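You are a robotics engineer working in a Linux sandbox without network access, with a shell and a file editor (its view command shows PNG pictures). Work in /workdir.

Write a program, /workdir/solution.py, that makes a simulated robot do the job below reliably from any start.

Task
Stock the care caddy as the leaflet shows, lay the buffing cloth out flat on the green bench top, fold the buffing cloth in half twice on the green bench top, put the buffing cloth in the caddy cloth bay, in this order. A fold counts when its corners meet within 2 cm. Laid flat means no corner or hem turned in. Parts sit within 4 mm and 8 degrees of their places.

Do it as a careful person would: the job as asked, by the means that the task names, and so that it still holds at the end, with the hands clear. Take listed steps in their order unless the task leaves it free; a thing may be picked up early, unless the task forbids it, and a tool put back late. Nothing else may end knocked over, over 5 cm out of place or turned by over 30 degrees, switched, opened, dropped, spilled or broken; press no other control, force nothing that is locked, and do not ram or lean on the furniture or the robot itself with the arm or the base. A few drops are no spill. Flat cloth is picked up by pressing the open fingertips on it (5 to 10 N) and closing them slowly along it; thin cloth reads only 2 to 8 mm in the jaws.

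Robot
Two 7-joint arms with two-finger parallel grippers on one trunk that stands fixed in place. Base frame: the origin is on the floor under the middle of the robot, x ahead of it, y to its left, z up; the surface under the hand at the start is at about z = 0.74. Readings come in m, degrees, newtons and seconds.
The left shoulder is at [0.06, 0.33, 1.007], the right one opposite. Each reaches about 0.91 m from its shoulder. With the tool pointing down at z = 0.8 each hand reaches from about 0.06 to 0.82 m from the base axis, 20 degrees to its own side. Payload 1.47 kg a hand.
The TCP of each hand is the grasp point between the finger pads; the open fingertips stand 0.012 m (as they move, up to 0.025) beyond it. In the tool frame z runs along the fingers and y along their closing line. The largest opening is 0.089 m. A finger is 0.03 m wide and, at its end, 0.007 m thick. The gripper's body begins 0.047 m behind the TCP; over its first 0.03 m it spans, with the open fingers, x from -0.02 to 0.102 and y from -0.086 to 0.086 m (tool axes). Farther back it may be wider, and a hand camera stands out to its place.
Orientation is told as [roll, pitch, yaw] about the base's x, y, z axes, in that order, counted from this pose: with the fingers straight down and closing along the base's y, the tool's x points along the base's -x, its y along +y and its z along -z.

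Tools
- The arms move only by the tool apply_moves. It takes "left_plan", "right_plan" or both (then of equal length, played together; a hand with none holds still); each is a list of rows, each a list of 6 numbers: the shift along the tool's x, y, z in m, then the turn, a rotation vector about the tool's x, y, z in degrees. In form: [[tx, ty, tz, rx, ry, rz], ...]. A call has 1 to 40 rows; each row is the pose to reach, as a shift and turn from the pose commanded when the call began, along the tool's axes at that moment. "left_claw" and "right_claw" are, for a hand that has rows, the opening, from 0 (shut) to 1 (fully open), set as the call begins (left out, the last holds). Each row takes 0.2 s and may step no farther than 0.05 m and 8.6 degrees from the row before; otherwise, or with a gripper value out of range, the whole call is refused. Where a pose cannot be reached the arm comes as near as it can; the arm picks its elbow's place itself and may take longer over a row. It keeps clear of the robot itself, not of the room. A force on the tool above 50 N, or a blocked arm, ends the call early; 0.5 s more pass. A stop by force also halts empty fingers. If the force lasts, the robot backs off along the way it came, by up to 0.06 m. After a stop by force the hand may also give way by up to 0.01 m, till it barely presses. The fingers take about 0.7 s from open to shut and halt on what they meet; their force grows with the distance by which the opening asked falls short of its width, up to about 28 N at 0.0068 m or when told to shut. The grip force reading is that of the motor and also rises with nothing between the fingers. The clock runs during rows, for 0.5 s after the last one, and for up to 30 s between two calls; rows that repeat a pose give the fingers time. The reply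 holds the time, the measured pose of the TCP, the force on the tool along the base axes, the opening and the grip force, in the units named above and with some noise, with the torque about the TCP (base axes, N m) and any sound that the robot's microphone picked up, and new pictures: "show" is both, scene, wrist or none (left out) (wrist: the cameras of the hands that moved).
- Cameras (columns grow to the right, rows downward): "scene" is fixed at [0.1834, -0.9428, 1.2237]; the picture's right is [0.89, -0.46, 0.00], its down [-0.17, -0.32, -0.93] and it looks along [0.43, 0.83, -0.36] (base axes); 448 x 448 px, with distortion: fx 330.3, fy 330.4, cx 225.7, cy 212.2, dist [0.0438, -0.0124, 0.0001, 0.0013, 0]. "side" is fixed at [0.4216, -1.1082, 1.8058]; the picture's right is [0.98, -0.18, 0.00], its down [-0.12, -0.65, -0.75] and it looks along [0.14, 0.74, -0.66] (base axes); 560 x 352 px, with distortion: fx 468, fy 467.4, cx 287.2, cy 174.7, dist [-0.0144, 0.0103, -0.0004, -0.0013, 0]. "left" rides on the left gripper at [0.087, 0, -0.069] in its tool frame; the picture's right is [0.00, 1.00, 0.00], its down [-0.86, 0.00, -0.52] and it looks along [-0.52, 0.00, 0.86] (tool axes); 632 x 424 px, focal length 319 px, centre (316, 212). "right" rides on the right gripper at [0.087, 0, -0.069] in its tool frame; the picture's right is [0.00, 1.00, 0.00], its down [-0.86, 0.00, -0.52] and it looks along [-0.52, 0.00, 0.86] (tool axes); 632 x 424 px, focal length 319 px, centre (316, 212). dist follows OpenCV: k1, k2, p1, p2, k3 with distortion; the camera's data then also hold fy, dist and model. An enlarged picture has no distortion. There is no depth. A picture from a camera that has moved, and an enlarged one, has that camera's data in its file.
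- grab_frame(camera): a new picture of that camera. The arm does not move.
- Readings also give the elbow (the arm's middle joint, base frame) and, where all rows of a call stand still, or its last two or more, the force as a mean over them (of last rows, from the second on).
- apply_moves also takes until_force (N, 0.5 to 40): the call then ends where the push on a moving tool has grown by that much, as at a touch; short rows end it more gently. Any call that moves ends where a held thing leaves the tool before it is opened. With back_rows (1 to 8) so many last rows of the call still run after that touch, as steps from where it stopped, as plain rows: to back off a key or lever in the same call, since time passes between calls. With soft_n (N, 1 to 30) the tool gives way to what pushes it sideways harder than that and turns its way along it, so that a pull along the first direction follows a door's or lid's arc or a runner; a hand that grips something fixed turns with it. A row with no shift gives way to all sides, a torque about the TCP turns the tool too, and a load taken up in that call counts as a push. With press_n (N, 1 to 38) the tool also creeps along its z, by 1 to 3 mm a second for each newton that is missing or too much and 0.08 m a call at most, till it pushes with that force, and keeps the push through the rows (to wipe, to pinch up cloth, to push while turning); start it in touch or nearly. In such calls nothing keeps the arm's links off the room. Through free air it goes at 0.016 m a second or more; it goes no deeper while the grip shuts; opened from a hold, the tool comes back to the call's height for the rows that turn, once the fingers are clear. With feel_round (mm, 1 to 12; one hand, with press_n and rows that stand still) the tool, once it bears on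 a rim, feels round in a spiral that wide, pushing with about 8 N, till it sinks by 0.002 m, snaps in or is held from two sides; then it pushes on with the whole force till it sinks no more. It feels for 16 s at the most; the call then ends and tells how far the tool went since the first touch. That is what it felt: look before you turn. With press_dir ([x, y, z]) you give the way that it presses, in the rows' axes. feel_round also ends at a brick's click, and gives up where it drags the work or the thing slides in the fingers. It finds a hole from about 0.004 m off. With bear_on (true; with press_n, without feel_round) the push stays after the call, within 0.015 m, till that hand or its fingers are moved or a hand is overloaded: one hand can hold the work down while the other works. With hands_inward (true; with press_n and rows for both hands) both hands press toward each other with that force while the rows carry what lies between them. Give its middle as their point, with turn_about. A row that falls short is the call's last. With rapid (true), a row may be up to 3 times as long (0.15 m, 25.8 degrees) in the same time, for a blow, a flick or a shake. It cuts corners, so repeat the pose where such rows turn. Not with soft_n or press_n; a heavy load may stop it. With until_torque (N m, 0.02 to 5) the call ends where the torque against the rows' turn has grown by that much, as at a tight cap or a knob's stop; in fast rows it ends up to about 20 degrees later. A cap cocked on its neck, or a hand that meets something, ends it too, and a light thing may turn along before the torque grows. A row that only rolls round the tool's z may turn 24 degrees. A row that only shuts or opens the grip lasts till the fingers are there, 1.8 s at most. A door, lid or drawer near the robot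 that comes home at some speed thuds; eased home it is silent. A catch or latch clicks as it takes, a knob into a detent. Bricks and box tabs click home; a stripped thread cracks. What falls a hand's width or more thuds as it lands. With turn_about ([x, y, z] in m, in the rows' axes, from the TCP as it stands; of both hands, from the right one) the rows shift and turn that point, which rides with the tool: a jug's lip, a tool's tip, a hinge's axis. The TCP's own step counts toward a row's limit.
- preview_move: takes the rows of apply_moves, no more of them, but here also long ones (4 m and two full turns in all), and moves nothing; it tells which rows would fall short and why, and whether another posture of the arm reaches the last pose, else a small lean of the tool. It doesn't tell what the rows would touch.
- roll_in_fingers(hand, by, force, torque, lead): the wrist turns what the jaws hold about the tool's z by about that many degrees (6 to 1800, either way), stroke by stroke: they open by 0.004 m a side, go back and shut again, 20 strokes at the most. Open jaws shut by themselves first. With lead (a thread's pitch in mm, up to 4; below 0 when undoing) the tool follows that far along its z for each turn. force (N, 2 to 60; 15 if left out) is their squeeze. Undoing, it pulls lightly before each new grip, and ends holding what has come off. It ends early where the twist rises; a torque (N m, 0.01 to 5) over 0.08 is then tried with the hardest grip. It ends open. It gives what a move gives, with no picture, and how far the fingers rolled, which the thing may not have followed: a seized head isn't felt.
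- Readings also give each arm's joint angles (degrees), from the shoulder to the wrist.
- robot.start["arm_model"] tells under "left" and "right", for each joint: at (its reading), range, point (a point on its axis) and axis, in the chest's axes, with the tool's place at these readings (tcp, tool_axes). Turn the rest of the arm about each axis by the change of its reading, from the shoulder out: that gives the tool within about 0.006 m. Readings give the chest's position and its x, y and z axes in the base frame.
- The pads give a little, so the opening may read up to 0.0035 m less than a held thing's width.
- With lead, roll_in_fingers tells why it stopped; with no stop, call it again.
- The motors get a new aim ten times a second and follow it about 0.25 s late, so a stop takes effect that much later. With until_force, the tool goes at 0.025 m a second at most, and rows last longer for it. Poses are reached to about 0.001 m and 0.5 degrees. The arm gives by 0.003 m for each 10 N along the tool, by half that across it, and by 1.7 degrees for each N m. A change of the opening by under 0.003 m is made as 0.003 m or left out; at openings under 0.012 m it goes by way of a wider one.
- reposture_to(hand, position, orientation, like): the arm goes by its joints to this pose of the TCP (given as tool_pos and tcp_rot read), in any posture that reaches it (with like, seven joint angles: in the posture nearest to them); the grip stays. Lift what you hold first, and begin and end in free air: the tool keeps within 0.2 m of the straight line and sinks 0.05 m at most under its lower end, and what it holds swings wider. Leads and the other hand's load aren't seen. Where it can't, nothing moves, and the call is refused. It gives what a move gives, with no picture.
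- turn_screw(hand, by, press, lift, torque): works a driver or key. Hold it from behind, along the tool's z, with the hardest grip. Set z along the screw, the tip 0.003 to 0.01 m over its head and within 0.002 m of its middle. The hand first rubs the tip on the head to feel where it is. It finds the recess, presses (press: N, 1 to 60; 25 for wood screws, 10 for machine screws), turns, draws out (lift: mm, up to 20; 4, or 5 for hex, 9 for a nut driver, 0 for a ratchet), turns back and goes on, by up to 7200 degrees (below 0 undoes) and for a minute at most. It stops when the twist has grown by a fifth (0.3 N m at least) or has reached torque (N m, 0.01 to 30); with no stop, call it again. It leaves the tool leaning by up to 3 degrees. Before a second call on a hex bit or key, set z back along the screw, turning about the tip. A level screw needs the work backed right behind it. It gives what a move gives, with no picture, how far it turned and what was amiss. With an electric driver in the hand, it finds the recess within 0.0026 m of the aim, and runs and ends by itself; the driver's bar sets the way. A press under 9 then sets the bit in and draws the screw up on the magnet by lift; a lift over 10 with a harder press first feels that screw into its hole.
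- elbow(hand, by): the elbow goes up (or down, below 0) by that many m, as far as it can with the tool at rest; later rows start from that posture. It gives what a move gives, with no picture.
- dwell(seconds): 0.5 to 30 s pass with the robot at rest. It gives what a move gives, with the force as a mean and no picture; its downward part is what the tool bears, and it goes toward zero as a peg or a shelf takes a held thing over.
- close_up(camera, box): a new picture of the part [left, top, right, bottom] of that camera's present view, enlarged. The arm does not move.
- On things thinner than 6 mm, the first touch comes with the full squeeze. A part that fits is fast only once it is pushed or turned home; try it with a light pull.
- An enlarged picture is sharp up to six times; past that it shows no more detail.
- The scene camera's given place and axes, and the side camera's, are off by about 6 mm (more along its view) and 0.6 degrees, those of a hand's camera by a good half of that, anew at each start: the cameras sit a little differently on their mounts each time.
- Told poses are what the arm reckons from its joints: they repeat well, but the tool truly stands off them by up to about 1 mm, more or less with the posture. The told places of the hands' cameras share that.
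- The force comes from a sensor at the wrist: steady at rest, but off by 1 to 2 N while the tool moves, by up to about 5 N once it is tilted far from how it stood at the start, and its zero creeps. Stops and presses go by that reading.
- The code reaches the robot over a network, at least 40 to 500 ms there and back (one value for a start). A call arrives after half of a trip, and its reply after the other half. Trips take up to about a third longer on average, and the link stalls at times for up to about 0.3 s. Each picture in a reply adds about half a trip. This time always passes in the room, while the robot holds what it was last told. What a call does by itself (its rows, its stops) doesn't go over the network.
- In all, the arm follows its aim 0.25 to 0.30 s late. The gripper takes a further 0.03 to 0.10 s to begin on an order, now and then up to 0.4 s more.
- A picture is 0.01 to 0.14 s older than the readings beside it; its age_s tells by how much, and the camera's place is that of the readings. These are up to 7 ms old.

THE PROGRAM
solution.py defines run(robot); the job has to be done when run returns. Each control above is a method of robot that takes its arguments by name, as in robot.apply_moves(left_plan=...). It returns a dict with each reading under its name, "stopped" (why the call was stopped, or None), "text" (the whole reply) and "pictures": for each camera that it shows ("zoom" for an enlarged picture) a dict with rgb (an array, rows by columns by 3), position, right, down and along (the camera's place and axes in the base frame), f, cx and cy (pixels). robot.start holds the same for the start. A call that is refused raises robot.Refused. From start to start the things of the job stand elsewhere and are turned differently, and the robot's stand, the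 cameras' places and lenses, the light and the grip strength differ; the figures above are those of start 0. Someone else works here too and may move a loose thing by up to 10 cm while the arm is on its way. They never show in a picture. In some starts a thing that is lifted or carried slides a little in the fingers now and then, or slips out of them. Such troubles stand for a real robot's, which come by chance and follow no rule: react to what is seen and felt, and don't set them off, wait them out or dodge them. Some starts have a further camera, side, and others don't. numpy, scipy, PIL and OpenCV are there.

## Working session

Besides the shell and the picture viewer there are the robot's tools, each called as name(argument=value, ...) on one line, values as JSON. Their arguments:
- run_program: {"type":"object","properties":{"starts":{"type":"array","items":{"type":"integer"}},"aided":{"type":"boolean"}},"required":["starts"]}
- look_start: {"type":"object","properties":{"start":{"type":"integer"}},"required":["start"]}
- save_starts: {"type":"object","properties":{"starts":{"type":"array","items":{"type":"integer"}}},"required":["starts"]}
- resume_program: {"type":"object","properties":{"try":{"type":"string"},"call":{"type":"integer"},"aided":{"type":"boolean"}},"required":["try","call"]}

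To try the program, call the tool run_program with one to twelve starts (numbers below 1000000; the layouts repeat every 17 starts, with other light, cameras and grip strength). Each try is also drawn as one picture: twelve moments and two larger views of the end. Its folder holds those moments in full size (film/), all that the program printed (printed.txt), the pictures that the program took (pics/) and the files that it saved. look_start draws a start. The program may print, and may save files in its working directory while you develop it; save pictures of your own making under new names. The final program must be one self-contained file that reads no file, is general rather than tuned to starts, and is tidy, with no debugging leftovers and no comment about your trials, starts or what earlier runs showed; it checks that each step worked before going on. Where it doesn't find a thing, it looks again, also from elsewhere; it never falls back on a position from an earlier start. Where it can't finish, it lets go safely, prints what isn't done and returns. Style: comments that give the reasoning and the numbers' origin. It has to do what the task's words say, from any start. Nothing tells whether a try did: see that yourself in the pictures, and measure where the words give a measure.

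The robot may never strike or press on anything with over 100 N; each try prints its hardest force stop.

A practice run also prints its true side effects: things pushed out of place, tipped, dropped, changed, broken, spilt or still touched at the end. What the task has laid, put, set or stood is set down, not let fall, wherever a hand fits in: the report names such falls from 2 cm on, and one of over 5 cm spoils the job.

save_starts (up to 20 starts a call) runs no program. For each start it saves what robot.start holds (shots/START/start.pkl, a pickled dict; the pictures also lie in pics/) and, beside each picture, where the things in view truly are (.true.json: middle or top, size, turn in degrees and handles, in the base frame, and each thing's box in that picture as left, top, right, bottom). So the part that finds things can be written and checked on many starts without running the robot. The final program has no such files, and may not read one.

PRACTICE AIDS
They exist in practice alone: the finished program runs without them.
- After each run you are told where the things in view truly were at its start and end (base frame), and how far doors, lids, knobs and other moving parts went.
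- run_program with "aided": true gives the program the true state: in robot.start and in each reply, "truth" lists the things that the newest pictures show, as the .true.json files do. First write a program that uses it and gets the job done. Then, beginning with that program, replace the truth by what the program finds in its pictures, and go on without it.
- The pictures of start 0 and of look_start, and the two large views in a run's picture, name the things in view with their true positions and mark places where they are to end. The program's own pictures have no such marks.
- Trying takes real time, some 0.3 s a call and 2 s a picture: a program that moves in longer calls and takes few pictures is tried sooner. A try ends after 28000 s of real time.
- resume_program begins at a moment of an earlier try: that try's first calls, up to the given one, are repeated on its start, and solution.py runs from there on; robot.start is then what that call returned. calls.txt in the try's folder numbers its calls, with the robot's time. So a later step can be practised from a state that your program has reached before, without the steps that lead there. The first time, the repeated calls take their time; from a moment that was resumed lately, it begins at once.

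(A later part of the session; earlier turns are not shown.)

View /workdir/v/a.png

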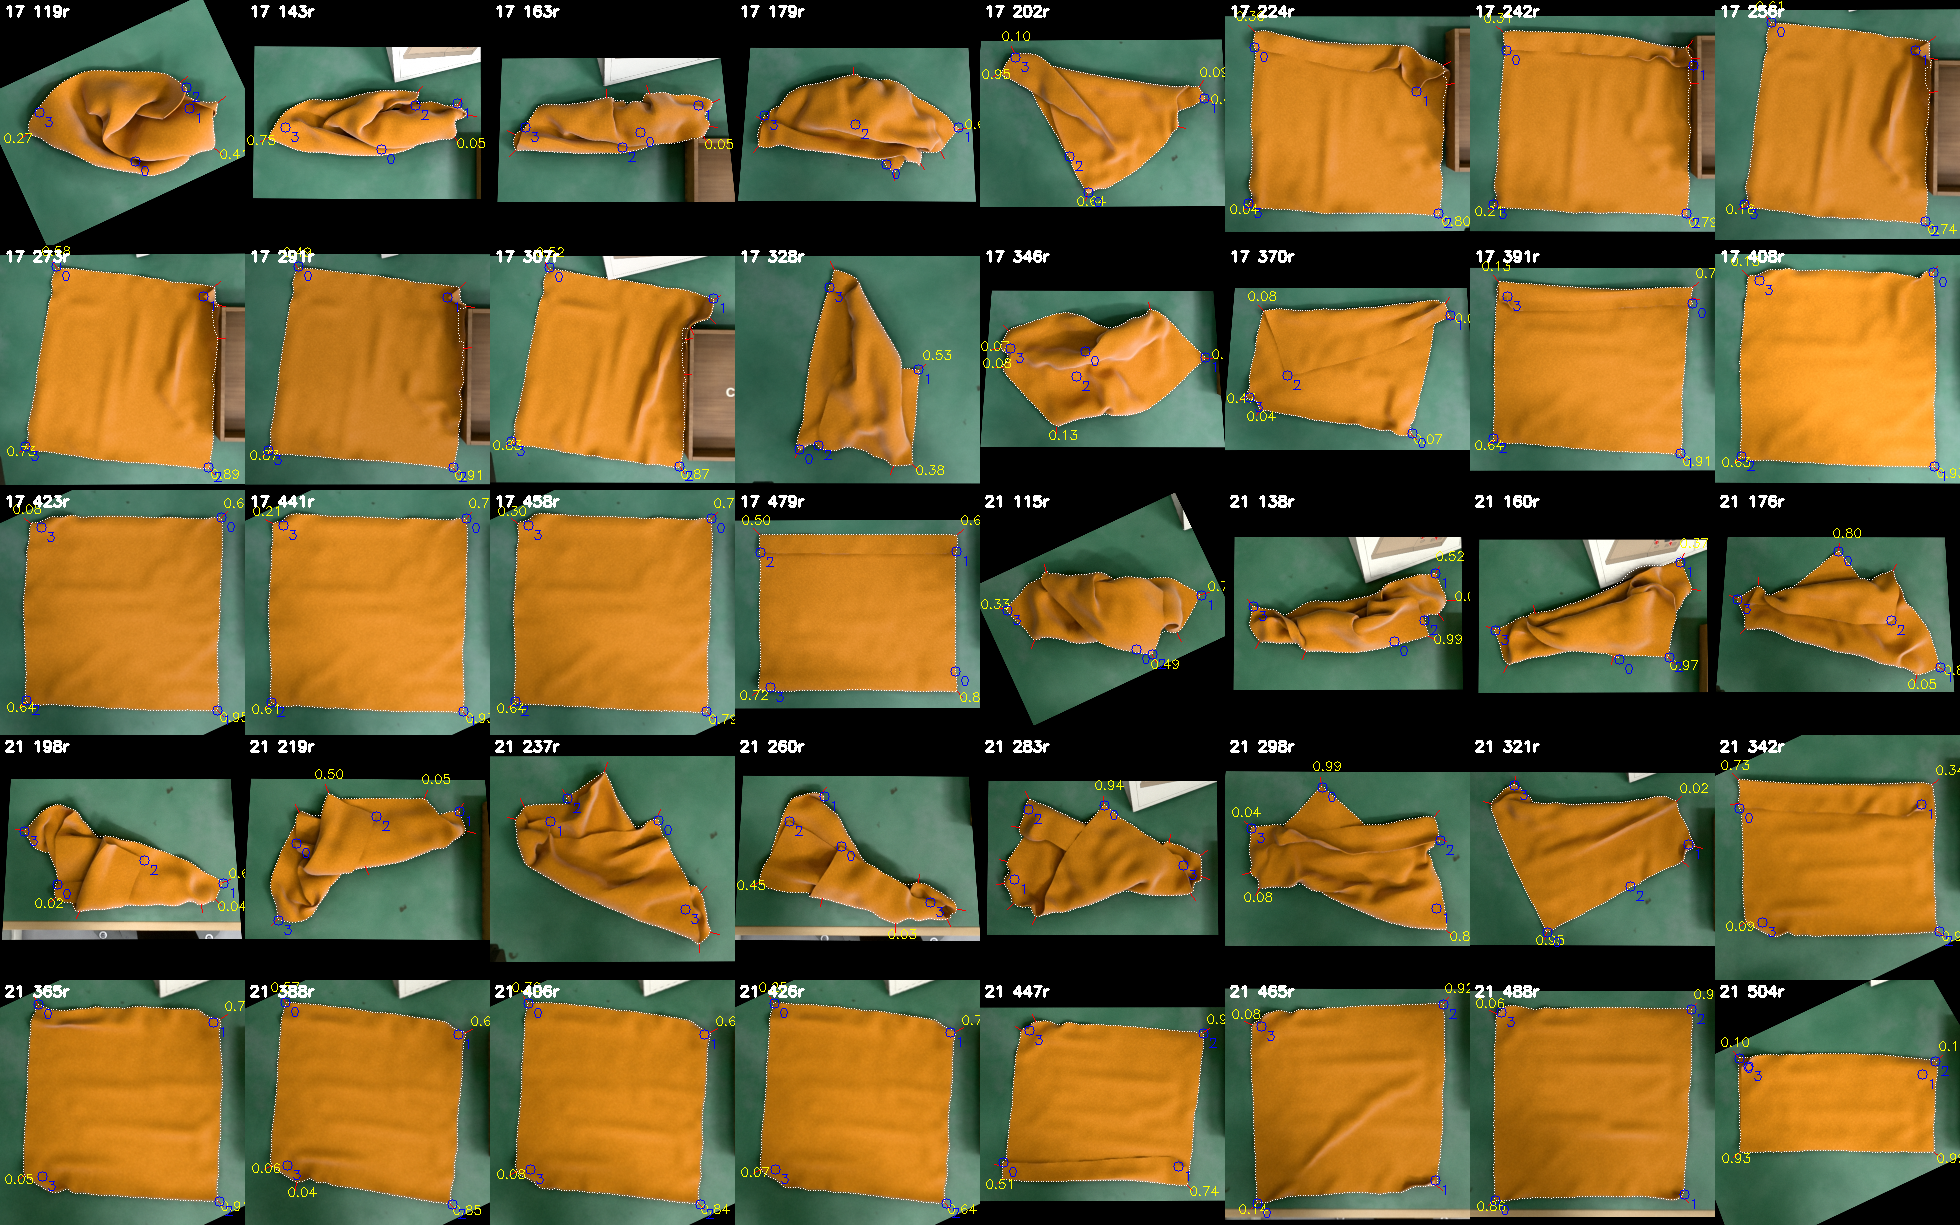

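```bash
cd /workdir && for s in 18 19 20 21 22 24 26 28; do echo == $s; grep -v -e '^ *in:' -e held -e 'up=' -e carry -e seat runs/083_start$s/log.txt | awk '/ fold /{p=1} /chose|trail/{p=0} {if(p){if(last)print last; last=""; print} else last=$0}' | cut -c1-210; done; grep -c -i -e slip -e "left the" runs/083_*/log.txt; grep -h '!' runs/083_*/log.txt | cut -c1-150 | sed 's/[0-9.]\+/N/g' | sort | uniq -c | sort -rn | head -20
```

```text
== 18
#322 t=566 LOOK folds=None open=1.00 whole=True sides [291, 290, 298, 298] stray 6 mid [552, 152] truth [[408, 303, 744], [402, 13, 743], [688, -2, 745], [695, 291, 757]] 0.98 0.757 apart 
#322 t=566 fold [88, 180, 20]
#332 t=585 shut r[547, 22, 741] yaw268 ln1 sw-3 F[-1.8, -0.1, 8.4] w2.4 l[559, 283, 742] yaw268 ln1 sw-31 F[-0.9, -1.1, 6.4] w2.4
#333 t=592 laid r[539, 31, 744] yaw270 ln1 sw-3 F[-0.1, -0.1, 0.9] w2.4 l[540, 290, 746] yaw270 ln0 sw-31 F[-0.1, -0.7, 1.6] w2.4
#342 t=604 LOOK folds=1 open=0.50 whole=True sides [147, 296, 149, 296] stray 5 mid [603, 160] truth [[669, 311, 741], [647, 27, 741], [675, 15, 760], [660, 306, 762]] 0.5 0.762 apart 36
#343 t=609 again [605, 13, 744] [6]
#354 t=625 scoop l[605, 41, 742] yaw181 ln2 sw-28 F[-0.1, -1.7, 4.6] w2.0
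#366 t=640 LOOK folds=1 open=0.50 whole=True sides [148, 299, 147, 294] stray 12 mid [599, 143] truth [[667, 292, 741], [645, 9, 741], [668, 11, 756], [656, 286, 763]] 0.49 0.775 apart 28
#368 t=647 again [602, -7, 744] [6]
#378 t=661 scoop l[603, 20, 743] yaw181 ln2 sw-27 F[-0.6, -1.2, 5.5] w8.4
#382 t=670 scoop l[603, 22, 743] yaw201 ln2 sw-30 F[-0.2, -0.7, 5.0] w4.4
#384 t=674 laid l[595, 261, 750] yaw181 ln0 sw-23 F[-0.1, -0.9, 0.4] w1.6
#395 t=690 LOOK folds=2 open=0.31 whole=True sides [152, 164, 197, 146] stray 18 mid [600, 202] truth [[668, 291, 741], [670, 146, 741], [672, 262, 749], [664, 285, 759]] 0.32 0.769 apart 145
#395 t=690 wipe [609, 218, 145]
#411 t=712 LOOK folds=2 open=0.28 whole=True sides [156, 148, 166, 150] stray 7 mid [581, 221] truth [[657, 297, 741], [631, 181, 745], [657, 267, 750], [652, 292, 758]] 0.28 0.768 apart 119
#411 t=712 wipe [536, 203, -117]
#426 t=732 LOOK folds=2 open=0.28 whole=True sides [158, 147, 168, 151] stray 7 mid [577, 209] truth [[654, 284, 741], [627, 167, 745], [654, 253, 749], [650, 278, 759]] 0.29 0.765 apart 120
== 19
#188 t=340 LOOK folds=None open=0.99 whole=True sides [291, 292, 293, 293] stray 5 mid [560, 169] truth [[695, 14, 742], [406, 30, 741], [427, 322, 741], [714, 301, 759]] 0.97 0.759 apart 
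#188 t=340 fold [85, 180, 20]
#197 t=363 shut r[549, 41, 742] yaw265 ln0 sw-3 F[0.8, 0.9, 6.8] w2.4 l[573, 299, 741] yaw265 ln0 sw-31 F[-1.2, -0.8, 7.1] w2.7
#198 t=369 laid r[489, 33, 745] yaw270 ln1 sw-4 F[0.5, 0.2, 0.8] w2.4 l[489, 290, 747] yaw270 ln0 sw-25 F[0.2, -0.3, -0.3] w2.7
#207 t=383 LOOK folds=1 open=0.51 whole=True sides [148, 295, 148, 297] stray 3 mid [550, 164] truth [[625, 16, 742], [617, 12, 743], [618, 308, 741], [617, 307, 760]] 0.5 0.76 apart 19
#208 t=389 again [551, 16, 744] [6]
#219 t=405 scoop l[551, 43, 742] yaw180 ln2 sw-29 F[-0.7, -1.5, 4.3] w2.7
#221 t=410 laid l[549, 285, 749] yaw180 ln0 sw-24 F[0.2, 0.4, 0.8] w2.7
#233 t=428 LOOK folds=2 open=0.25 whole=True sides [148, 148, 150, 148] stray 3 mid [549, 289] truth [[618, 362, 752], [565, 295, 751], [623, 355, 741], [626, 358, 754]] 0.26 0.777 apart 88
#236 t=437 away [544, 215, 740] [9, -92]
#245 t=452 scoop l[548, 269, 747] yaw178 ln2 sw-34 F[0.1, -1.7, 6.0] w9.2
#248 t=463 laid l[600, -144, 760] yaw271 ln10 sw-55 F[-0.9, -0.5, 3.5] w6.7
#259 t=480 LOOK folds=2 open=0.23 whole=True sides [148, 137, 146, 137] stray 5 mid [578, -139] truth [[516, -64, 757], [517, -76, 759], [516, -62, 747], [517, -61, 757]] 0.24 0.769 apart 18
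DONE
rt 611 483.1 []
== 20
#270 t=476 LOOK folds=None open=0.98 whole=True sides [291, 288, 295, 293] stray 7 mid [584, 153] truth [[670, -27, 745], [766, 238, 747], [496, 334, 749], [406, 62, 744]] 0.97 0.755 apart 
#270 t=476 fold [71, 180, 20]
   ! 271 head pan, tilt: [4.1, 58.7]
   ! 272 head pan, tilt: [4.1, 58.7]
   ! 273 head pan, tilt: [4.1, 58.7]
   ! 274 head pan, tilt: [4.1, 58.7]
   ! 275 head pan, tilt: [4.1, 58.7]
   ! 276 head pan, tilt: [4.1, 58.7]
   ! 277 head pan, tilt: [4.1, 58.7]
#277 t=494 shut r[541, 31, 742] yaw251 ln0 sw-4 F[0.5, 1.2, 6.5] w2.9 l[629, 275, 742] yaw251 ln1 sw-30 F[0.0, -0.4, 7.8] w2.5
   ! 278 head pan, tilt: [4.1, 58.7]
#278 t=499 laid r[445, 31, 745] yaw270 ln0 sw-6 F[0.2, 0.4, 0.2] w2.9 l[444, 290, 748] yaw270 ln0 sw-17 F[0.8, -0.6, 1.3] w2.5
   ! 279 head pan, tilt: [4.1, 58.7]
   ! 280 head pan, tilt: [4.1, 58.7]
   ! 281 head pan, tilt: [4.1, 58.7]
   ! 282 head pan, tilt: [4.1, 58.7]
   ! 283 head pan, tilt: [4.1, 58.7]
   ! 284 head pan, tilt: [4.1, 58.7]
   ! 285 head pan, tilt: [4.1, 58.7]
#287 t=511 LOOK folds=1 open=0.51 whole=True sides [148, 297, 148, 294] stray 8 mid [506, 163] truth [[579, 21, 750], [575, 301, 755], [567, 311, 741], [574, 20, 748]] 0.5 0.756 apart 19
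   ! 288 head pan, tilt: [4.1, 58.7]
#288 t=515 again [509, 15, 744] [6]
   ! 289 head pan, tilt: [4.1, 58.7]
   ! 290 head pan, tilt: [4.1, 58.7]
   ! 291 head pan, tilt: [4.1, 58.7]
   ! 292 head pan, tilt: [4.1, 58.7]
   ! 293 head pan, tilt: [4.1, 58.7]
   ! 294 head pan, tilt: [4.1, 58.7]
   ! 295 head pan, tilt: [4.1, 58.7]
   ! 296 head pan, tilt: [4.1, 58.7]
   ! 297 head pan, tilt: [4.1, 58.7]
   ! 298 head pan, tilt: [4.1, 58.7]
   ! 299 head pan, tilt: [4.1, 58.7]
#299 t=531 scoop l[510, 43, 742] yaw181 ln2 sw-30 F[0.1, -1.4, 5.4] w2.9
   ! 301 head pan, tilt: [4.1, 58.7]
#301 t=535 laid l[504, 284, 749] yaw181 ln0 sw-22 F[0.1, -0.7, 0.5] w2.9
   ! 302 head pan, tilt: [4.1, 58.7]
   ! 303 head pan, tilt: [4.1, 58.7]
   ! 304 head pan, tilt: [4.1, 58.7]
   ! 305 head pan, tilt: [4.1, 58.7]
   ! 306 head pan, tilt: [4.1, 58.7]
   ! 307 head pan, tilt: [4.1, 58.7]
   ! 308 head pan, tilt: [4.1, 58.7]
#310 t=546 LOOK folds=2 open=0.25 whole=True sides [145, 149, 147, 153] stray 5 mid [510, 278] truth [[529, 340, 745], [567, 356, 754], [559, 363, 741], [545, 334, 747]] 0.26 0.783 apart 42
   ! 311 head pan, tilt: [4.1, 58.7]
   ! 313 head pan, tilt: [4.1, 58.7]
With the cloth: neither hand has a clear way to the bay.
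   ! 314 head pan, tilt: [4.1, 58.7]
#316 t=558 LOOK folds=2 open=0.25 whole=True sides [141, 149, 147, 153] stray 4 mid [511, 278] truth [[529, 340, 745], [567, 356, 754], [559, 363, 741], [545, 334, 747]] 0.26 0.783 apart 42
   ! 317 head pan, tilt: [4.1, 58.7]
   ! 318 head pan, tilt: [4.1, 58.7]
   ! 320 head pan, tilt: [4.1, 58.7]
   ! 321 head pan, tilt: [4.1, 58.7]
#321 t=566 away [522, 203, 740] [9, -83]
   ! 322 head pan, tilt: [4.1, 58.7]
   ! 323 head pan, tilt: [4.1, 58.7]
   ! 324 head pan, tilt: [4.1, 58.7]
   ! 325 head pan, tilt: [4.1, 58.7]
   ! 326 head pan, tilt: [4.1, 58.7]
   ! 327 head pan, tilt: [4.1, 58.7]
   ! 328 head pan, tilt: [4.1, 58.7]
   ! 329 head pan, tilt: [4.1, 58.7]
   ! 330 head pan, tilt: [4.1, 58.7]
#330 t=580 scoop l[517, 257, 744] yaw187 ln2 sw-38 F[0.0, -1.3, 4.7] w10.1
   ! 332 head pan, tilt: [4.1, 58.7]
   ! 333 head pan, tilt: [4.1, 58.7]
#333 t=591 laid l[552, -136, 758] yaw270 ln0 sw-66 F[-0.1, -1.4, 5.7] w4.0
   ! 334 head pan, tilt: [4.1, 58.7]
   ! 335 head pan, tilt: [4.1, 58.7]
   ! 336 head pan, tilt: [4.1, 58.7]
   ! 337 head pan, tilt: [4.1, 58.7]
   ! 338 head pan, tilt: [4.1, 58.7]
   ! 339 head pan, tilt: [4.1, 58.7]
   ! 340 head pan, tilt: [4.1, 58.7]
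   ! 341 head pan, tilt: [4.1, 58.7]
#343 t=604 LOOK folds=2 open=0.23 whole=True sides [148, 133, 144, 147] stray 13 mid [506, -128] truth [[455, -83, 776], [454, -57, 783], [439, -54, 772], [479, -90, 759]] 0.25 0.783 apart 55
   ! 344 head pan, tilt: [4.1, 58.7]
== 21
#488 t=854 LOOK folds=None open=0.98 whole=True sides [289, 285, 301, 290] stray 9 mid [449, 168] truth [[299, 314, 741], [314, 31, 755], [590, 16, 741], [583, 300, 759]] 0.96 0.759 apart 
#488 t=854 fold [90, 180, 20]
#494 t=872 shut r[449, 38, 742] yaw270 ln0 sw1 F[-1.1, -0.5, 6.6] w3.0 l[450, 300, 742] yaw271 ln1 sw-37 F[0.7, 0.4, 5.1] w2.3
#495 t=877 laid r[445, 30, 745] yaw270 ln0 sw1 F[0.4, -0.9, -0.6] w2.7 l[445, 291, 747] yaw270 ln0 sw-35 F[0.6, 0.6, 1.1] w2.3
#504 t=888 LOOK folds=1 open=0.51 whole=True sides [150, 295, 147, 303] stray 9 mid [506, 161] truth [[575, 310, 741], [551, 30, 741], [571, 10, 742], [562, 292, 766]] 0.49 0.766 apart 33
#505 t=893 again [506, 11, 744] [6]
#515 t=906 scoop l[507, 39, 742] yaw180 ln2 sw-37 F[1.3, -0.3, 4.0] w2.3
Traceback (most recent call last):
  File "solution.py", line 2510, in run
    Cloth(b).stow(); print('DONE')
    ~~~~~~~~~~~~~^^
  File "solution.py", line 2397, in stow
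    raise Failed("the cloth is not folded and in its bay")
<run_path>.Failed: the cloth is not folded and in its bay

rt 1451 914.1 []
== 22
#316 t=541 LOOK folds=None open=0.99 whole=True sides [287, 295, 299, 293] stray 6 mid [454, 216] truth [[595, 68, 745], [303, 78, 741], [305, 360, 741], [596, 362, 742]] 0.98 0.75 apart 
#316 t=541 fold [90, 180, 20]
#325 t=562 shut r[455, 87, 742] yaw270 ln0 sw-1 F[-1.1, -1.3, 7.9] w2.7 l[453, 347, 742] yaw270 ln0 sw-41 F[0.0, -1.1, 6.8] w2.7
#326 t=568 laid r[444, 81, 745] yaw270 ln0 sw-1 F[0.0, -0.4, 0.5] w2.7 l[444, 340, 747] yaw270 ln0 sw-39 F[0.0, 0.0, -0.2] w2.7
#335 t=579 LOOK folds=1 open=0.49 whole=True sides [140, 295, 147, 298] stray 5 mid [509, 211] truth [[578, 65, 744], [571, 70, 741], [573, 361, 741], [572, 359, 744]] 0.49 0.757 apart 9
#336 t=584 again [510, 63, 744] [6]
#345 t=597 scoop l[511, 91, 742] yaw180 ln2 sw-34 F[0.3, -1.8, 5.0] w7.4
#347 t=602 laid l[506, 334, 750] yaw180 ln1 sw-28 F[-0.3, -0.4, -0.4] w2.3
#356 t=615 LOOK folds=2 open=0.31 whole=True sides [145, 167, 212, 144] stray 16 mid [508, 269] truth [[564, 359, 748], [577, 180, 741], [576, 358, 741], [577, 356, 743]] 0.31 0.768 apart 180
#356 t=615 wipe [517, 290, 142]
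#372 t=638 LOOK folds=2 open=0.31 whole=True sides [148, 164, 210, 145] stray 15 mid [503, 267] truth [[559, 357, 749], [573, 179, 741], [569, 357, 741], [571, 355, 743]] 0.31 0.767 apart 179
#372 t=638 wipe [532, 212, 23]
   ! 378 right hand out of reach, approached as far as the arm can: row 1 (row 1: the arm is stretched; short by 0.008 m and 0.0 degrees)
   ! 379 right hand out of reach, approached as far as the arm can: row 1 (row 1: the arm is stretched; short by 0.007 m and 0.0 degrees)
   ! 380 right hand out of reach, approached as far as the arm can: row 1 (row 1: the arm is stretched; short by 0.005 m and 0.0 degrees)
   ! 381 right hand out of reach, approached as far as the arm can: row 1 (row 1: the arm is stretched; short by 0.004 m and 0.0 degrees)
#386 t=660 LOOK folds=2 open=0.31 whole=True sides [144, 148, 169, 214] stray 22 mid [524, 270] truth [[570, 366, 749], [614, 198, 741], [580, 368, 741], [582, 366, 743]] 0.32 0.766 apart 174
== 24
#440 t=811 LOOK folds=None open=0.98 whole=True sides [292, 296, 297, 285] stray 8 mid [466, 259] truth [[611, 401, 741], [603, 108, 741], [318, 118, 745], [334, 395, 768]] 0.98 0.768 apart 
#440 t=811 fold [87, 180, 20]
#447 t=830 shut r[459, 131, 742] yaw267 ln0 sw-2 F[0.3, 0.3, 6.7] w2.8 l[473, 391, 742] yaw267 ln0 sw-45 F[-0.4, -0.9, 7.9] w2.8
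#448 t=836 laid r[445, 130, 745] yaw270 ln1 sw-2 F[0.0, -0.2, 0.5] w2.8 l[446, 390, 748] yaw270 ln0 sw-44 F[0.9, -1.4, 1.9] w2.8
#457 t=849 LOOK folds=1 open=0.51 whole=True sides [149, 294, 148, 299] stray 8 mid [508, 260] truth [[575, 406, 741], [581, 116, 743], [573, 113, 745], [572, 403, 741]] 0.49 0.752 apart 9
#458 t=855 again [510, 112, 744] [6]
#467 t=868 scoop l[511, 142, 742] yaw181 ln2 sw-40 F[1.1, -2.3, 3.7] w8.0
#471 t=878 scoop l[511, 142, 742] yaw201 ln2 sw-42 F[0.3, -1.3, 4.6] w7.1
#473 t=882 laid l[506, 381, 749] yaw181 ln0 sw-32 F[1.1, -1.6, 1.4] w7.1
#482 t=896 LOOK folds=2 open=0.26 whole=True sides [149, 147, 149, 152] stray 4 mid [505, 340] truth [[573, 415, 742], [575, 415, 749], [566, 411, 749], [570, 412, 741]] 0.27 0.758 apart 11
#486 t=905 away [507, 265, 740] [9, -89]
#496 t=921 scoop l[507, 322, 744] yaw181 ln2 sw-31 F[1.1, -2.6, 5.8] w10.8
#499 t=931 laid l[552, -35, 756] yaw270 ln0 sw-64 F[0.7, -1.8, 1.6] w9.7
#510 t=948 LOOK folds=2 open=0.24 whole=True sides [147, 137, 149, 139] stray 7 mid [521, -35] truth [[452, 38, 747], [449, 34, 755], [464, 34, 755], [450, 33, 747]] 0.25 0.771 apart 16
DONE
rt 1502 950.9 []
== 26
#474 t=903 LOOK folds=None open=1.00 whole=True sides [294, 290, 297, 297] stray 6 mid [462, 148] truth [[616, 11, 745], [323, -3, 744], [304, 282, 746], [598, 299, 741]] 0.98 0.753 apart 
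#474 t=903 fold [93, 180, 20]
#482 t=924 shut r[470, 18, 742] yaw273 ln0 sw-1 F[-0.5, 0.4, 5.9] w2.7 l[456, 278, 742] yaw273 ln0 sw-41 F[-0.5, 0.5, 6.7] w2.5
#483 t=929 laid r[444, 31, 746] yaw270 ln0 sw-1 F[0.0, 0.1, 0.1] w2.7 l[445, 290, 747] yaw270 ln0 sw-38 F[0.5, -0.6, 1.0] w2.5
#492 t=941 LOOK folds=1 open=0.50 whole=True sides [293, 148, 295, 148] stray 8 mid [507, 161] truth [[578, 16, 750], [574, 14, 744], [576, 310, 741], [579, 284, 742]] 0.49 0.76 apart 26
#493 t=945 again [504, 14, 744] [6]
#502 t=960 scoop l[505, 43, 742] yaw179 ln2 sw-33 F[-1.0, 0.2, 4.2] w2.0
Traceback (most recent call last):
  File "solution.py", line 2510, in run
    Cloth(b).stow(); print('DONE')
    ~~~~~~~~~~~~~^^
  File "solution.py", line 2397, in stow
    raise Failed("the cloth is not folded and in its bay")
<run_path>.Failed: the cloth is not folded and in its bay

rt 1571 969.3 []
== 28
#328 t=718 LOOK folds=None open=0.98 whole=True sides [293, 288, 289, 296] stray 8 mid [543, 256] truth [[682, 407, 741], [686, 112, 741], [402, 101, 743], [388, 383, 741]] 0.96 0.75 apart 
#328 t=718 fold [91, 180, 20]
#336 t=742 shut r[546, 127, 742] yaw272 ln0 sw-4 F[-0.9, 0.3, 6.7] w2.4 l[540, 387, 741] yaw272 ln0 sw-31 F[-1.3, -0.4, 7.6] w2.7
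#337 t=750 laid r[540, 133, 744] yaw270 ln0 sw-4 F[-0.1, -0.1, 1.2] w2.4 l[540, 389, 746] yaw270 ln0 sw-31 F[-0.2, -0.2, 0.2] w2.7
#346 t=764 LOOK folds=1 open=0.49 whole=True sides [148, 291, 143, 298] stray 9 mid [604, 263] truth [[670, 409, 741], [674, 121, 741], [645, 115, 741], [640, 398, 741]] 0.49 0.757 apart 32
#347 t=771 again [605, 115, 744] [6]
#358 t=789 scoop l[606, 142, 742] yaw180 ln2 sw-29 F[0.6, -1.3, 5.5] w2.7
#360 t=794 laid l[601, 384, 750] yaw180 ln1 sw-28 F[-0.5, 0.2, 2.0] w2.7
#370 t=811 LOOK folds=2 open=0.25 whole=True sides [143, 149, 150, 151] stray 5 mid [603, 338] truth [[671, 414, 741], [669, 394, 751], [629, 394, 763], [641, 403, 741]] 0.26 0.777 apart 51
#373 t=820 away [608, 264, 740] [9, -89]
#383 t=836 scoop l[608, 320, 744] yaw181 ln2 sw-30 F[-0.2, -0.1, 4.1] w6.3
#386 t=848 laid l[651, -35, 756] yaw270 ln0 sw-48 F[-0.4, -0.9, 3.2] w6.0
#397 t=867 LOOK folds=2 open=0.24 whole=True sides [153, 146, 144, 141] stray 6 mid [621, -38] truth [[555, 41, 748], [564, 27, 750], [576, 11, 776], [553, 38, 747]] 0.26 0.776 apart 46
DONE
rt 1299 871.1 []
runs/083_start17/log.txt:2
runs/083_start18/log.txt:0
runs/083_start19/log.txt:0
runs/083_start20/log.txt:0
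runs/083_start21/log.txt:0
runs/083_start22/log.txt:1
runs/083_start23/log.txt:1
runs/083_start24/log.txt:0
runs/083_start25/log.txt:0
runs/083_start26/log.txt:0
runs/083_start27/log.txt:0
runs/083_start28/log.txt:1
    488    ! N hardest press of base, trunk or arm so far: N N
    434    ! N head pan, tilt: [N, N]
     18    ! N right hand out of reach, approached as far as the arm can: row N (row N: the arm is stretched; short by N m and N degrees)
      7    ! N the left forearm leant on something, up to N N
      5    ! N stopped in row N (right hand): the held thing left the tool; the commanded pose is now the measured one
      5    ! N stopped in row N (left hand): the arm was blocked (forearm on something outside); the commanded pose is now the measured one
      2    ! N stopped in row N (left hand): the arm was blocked; the commanded pose is now the measured one
      1    ! N heard: thud
```

```bash
cd /workdir && N=330 TOP=1 python3 dev/story.py 083/18:320:400 083/19:185 083/20:268:345 083/22:314:360 083/26:470 083/28:325
```

```text
22
```

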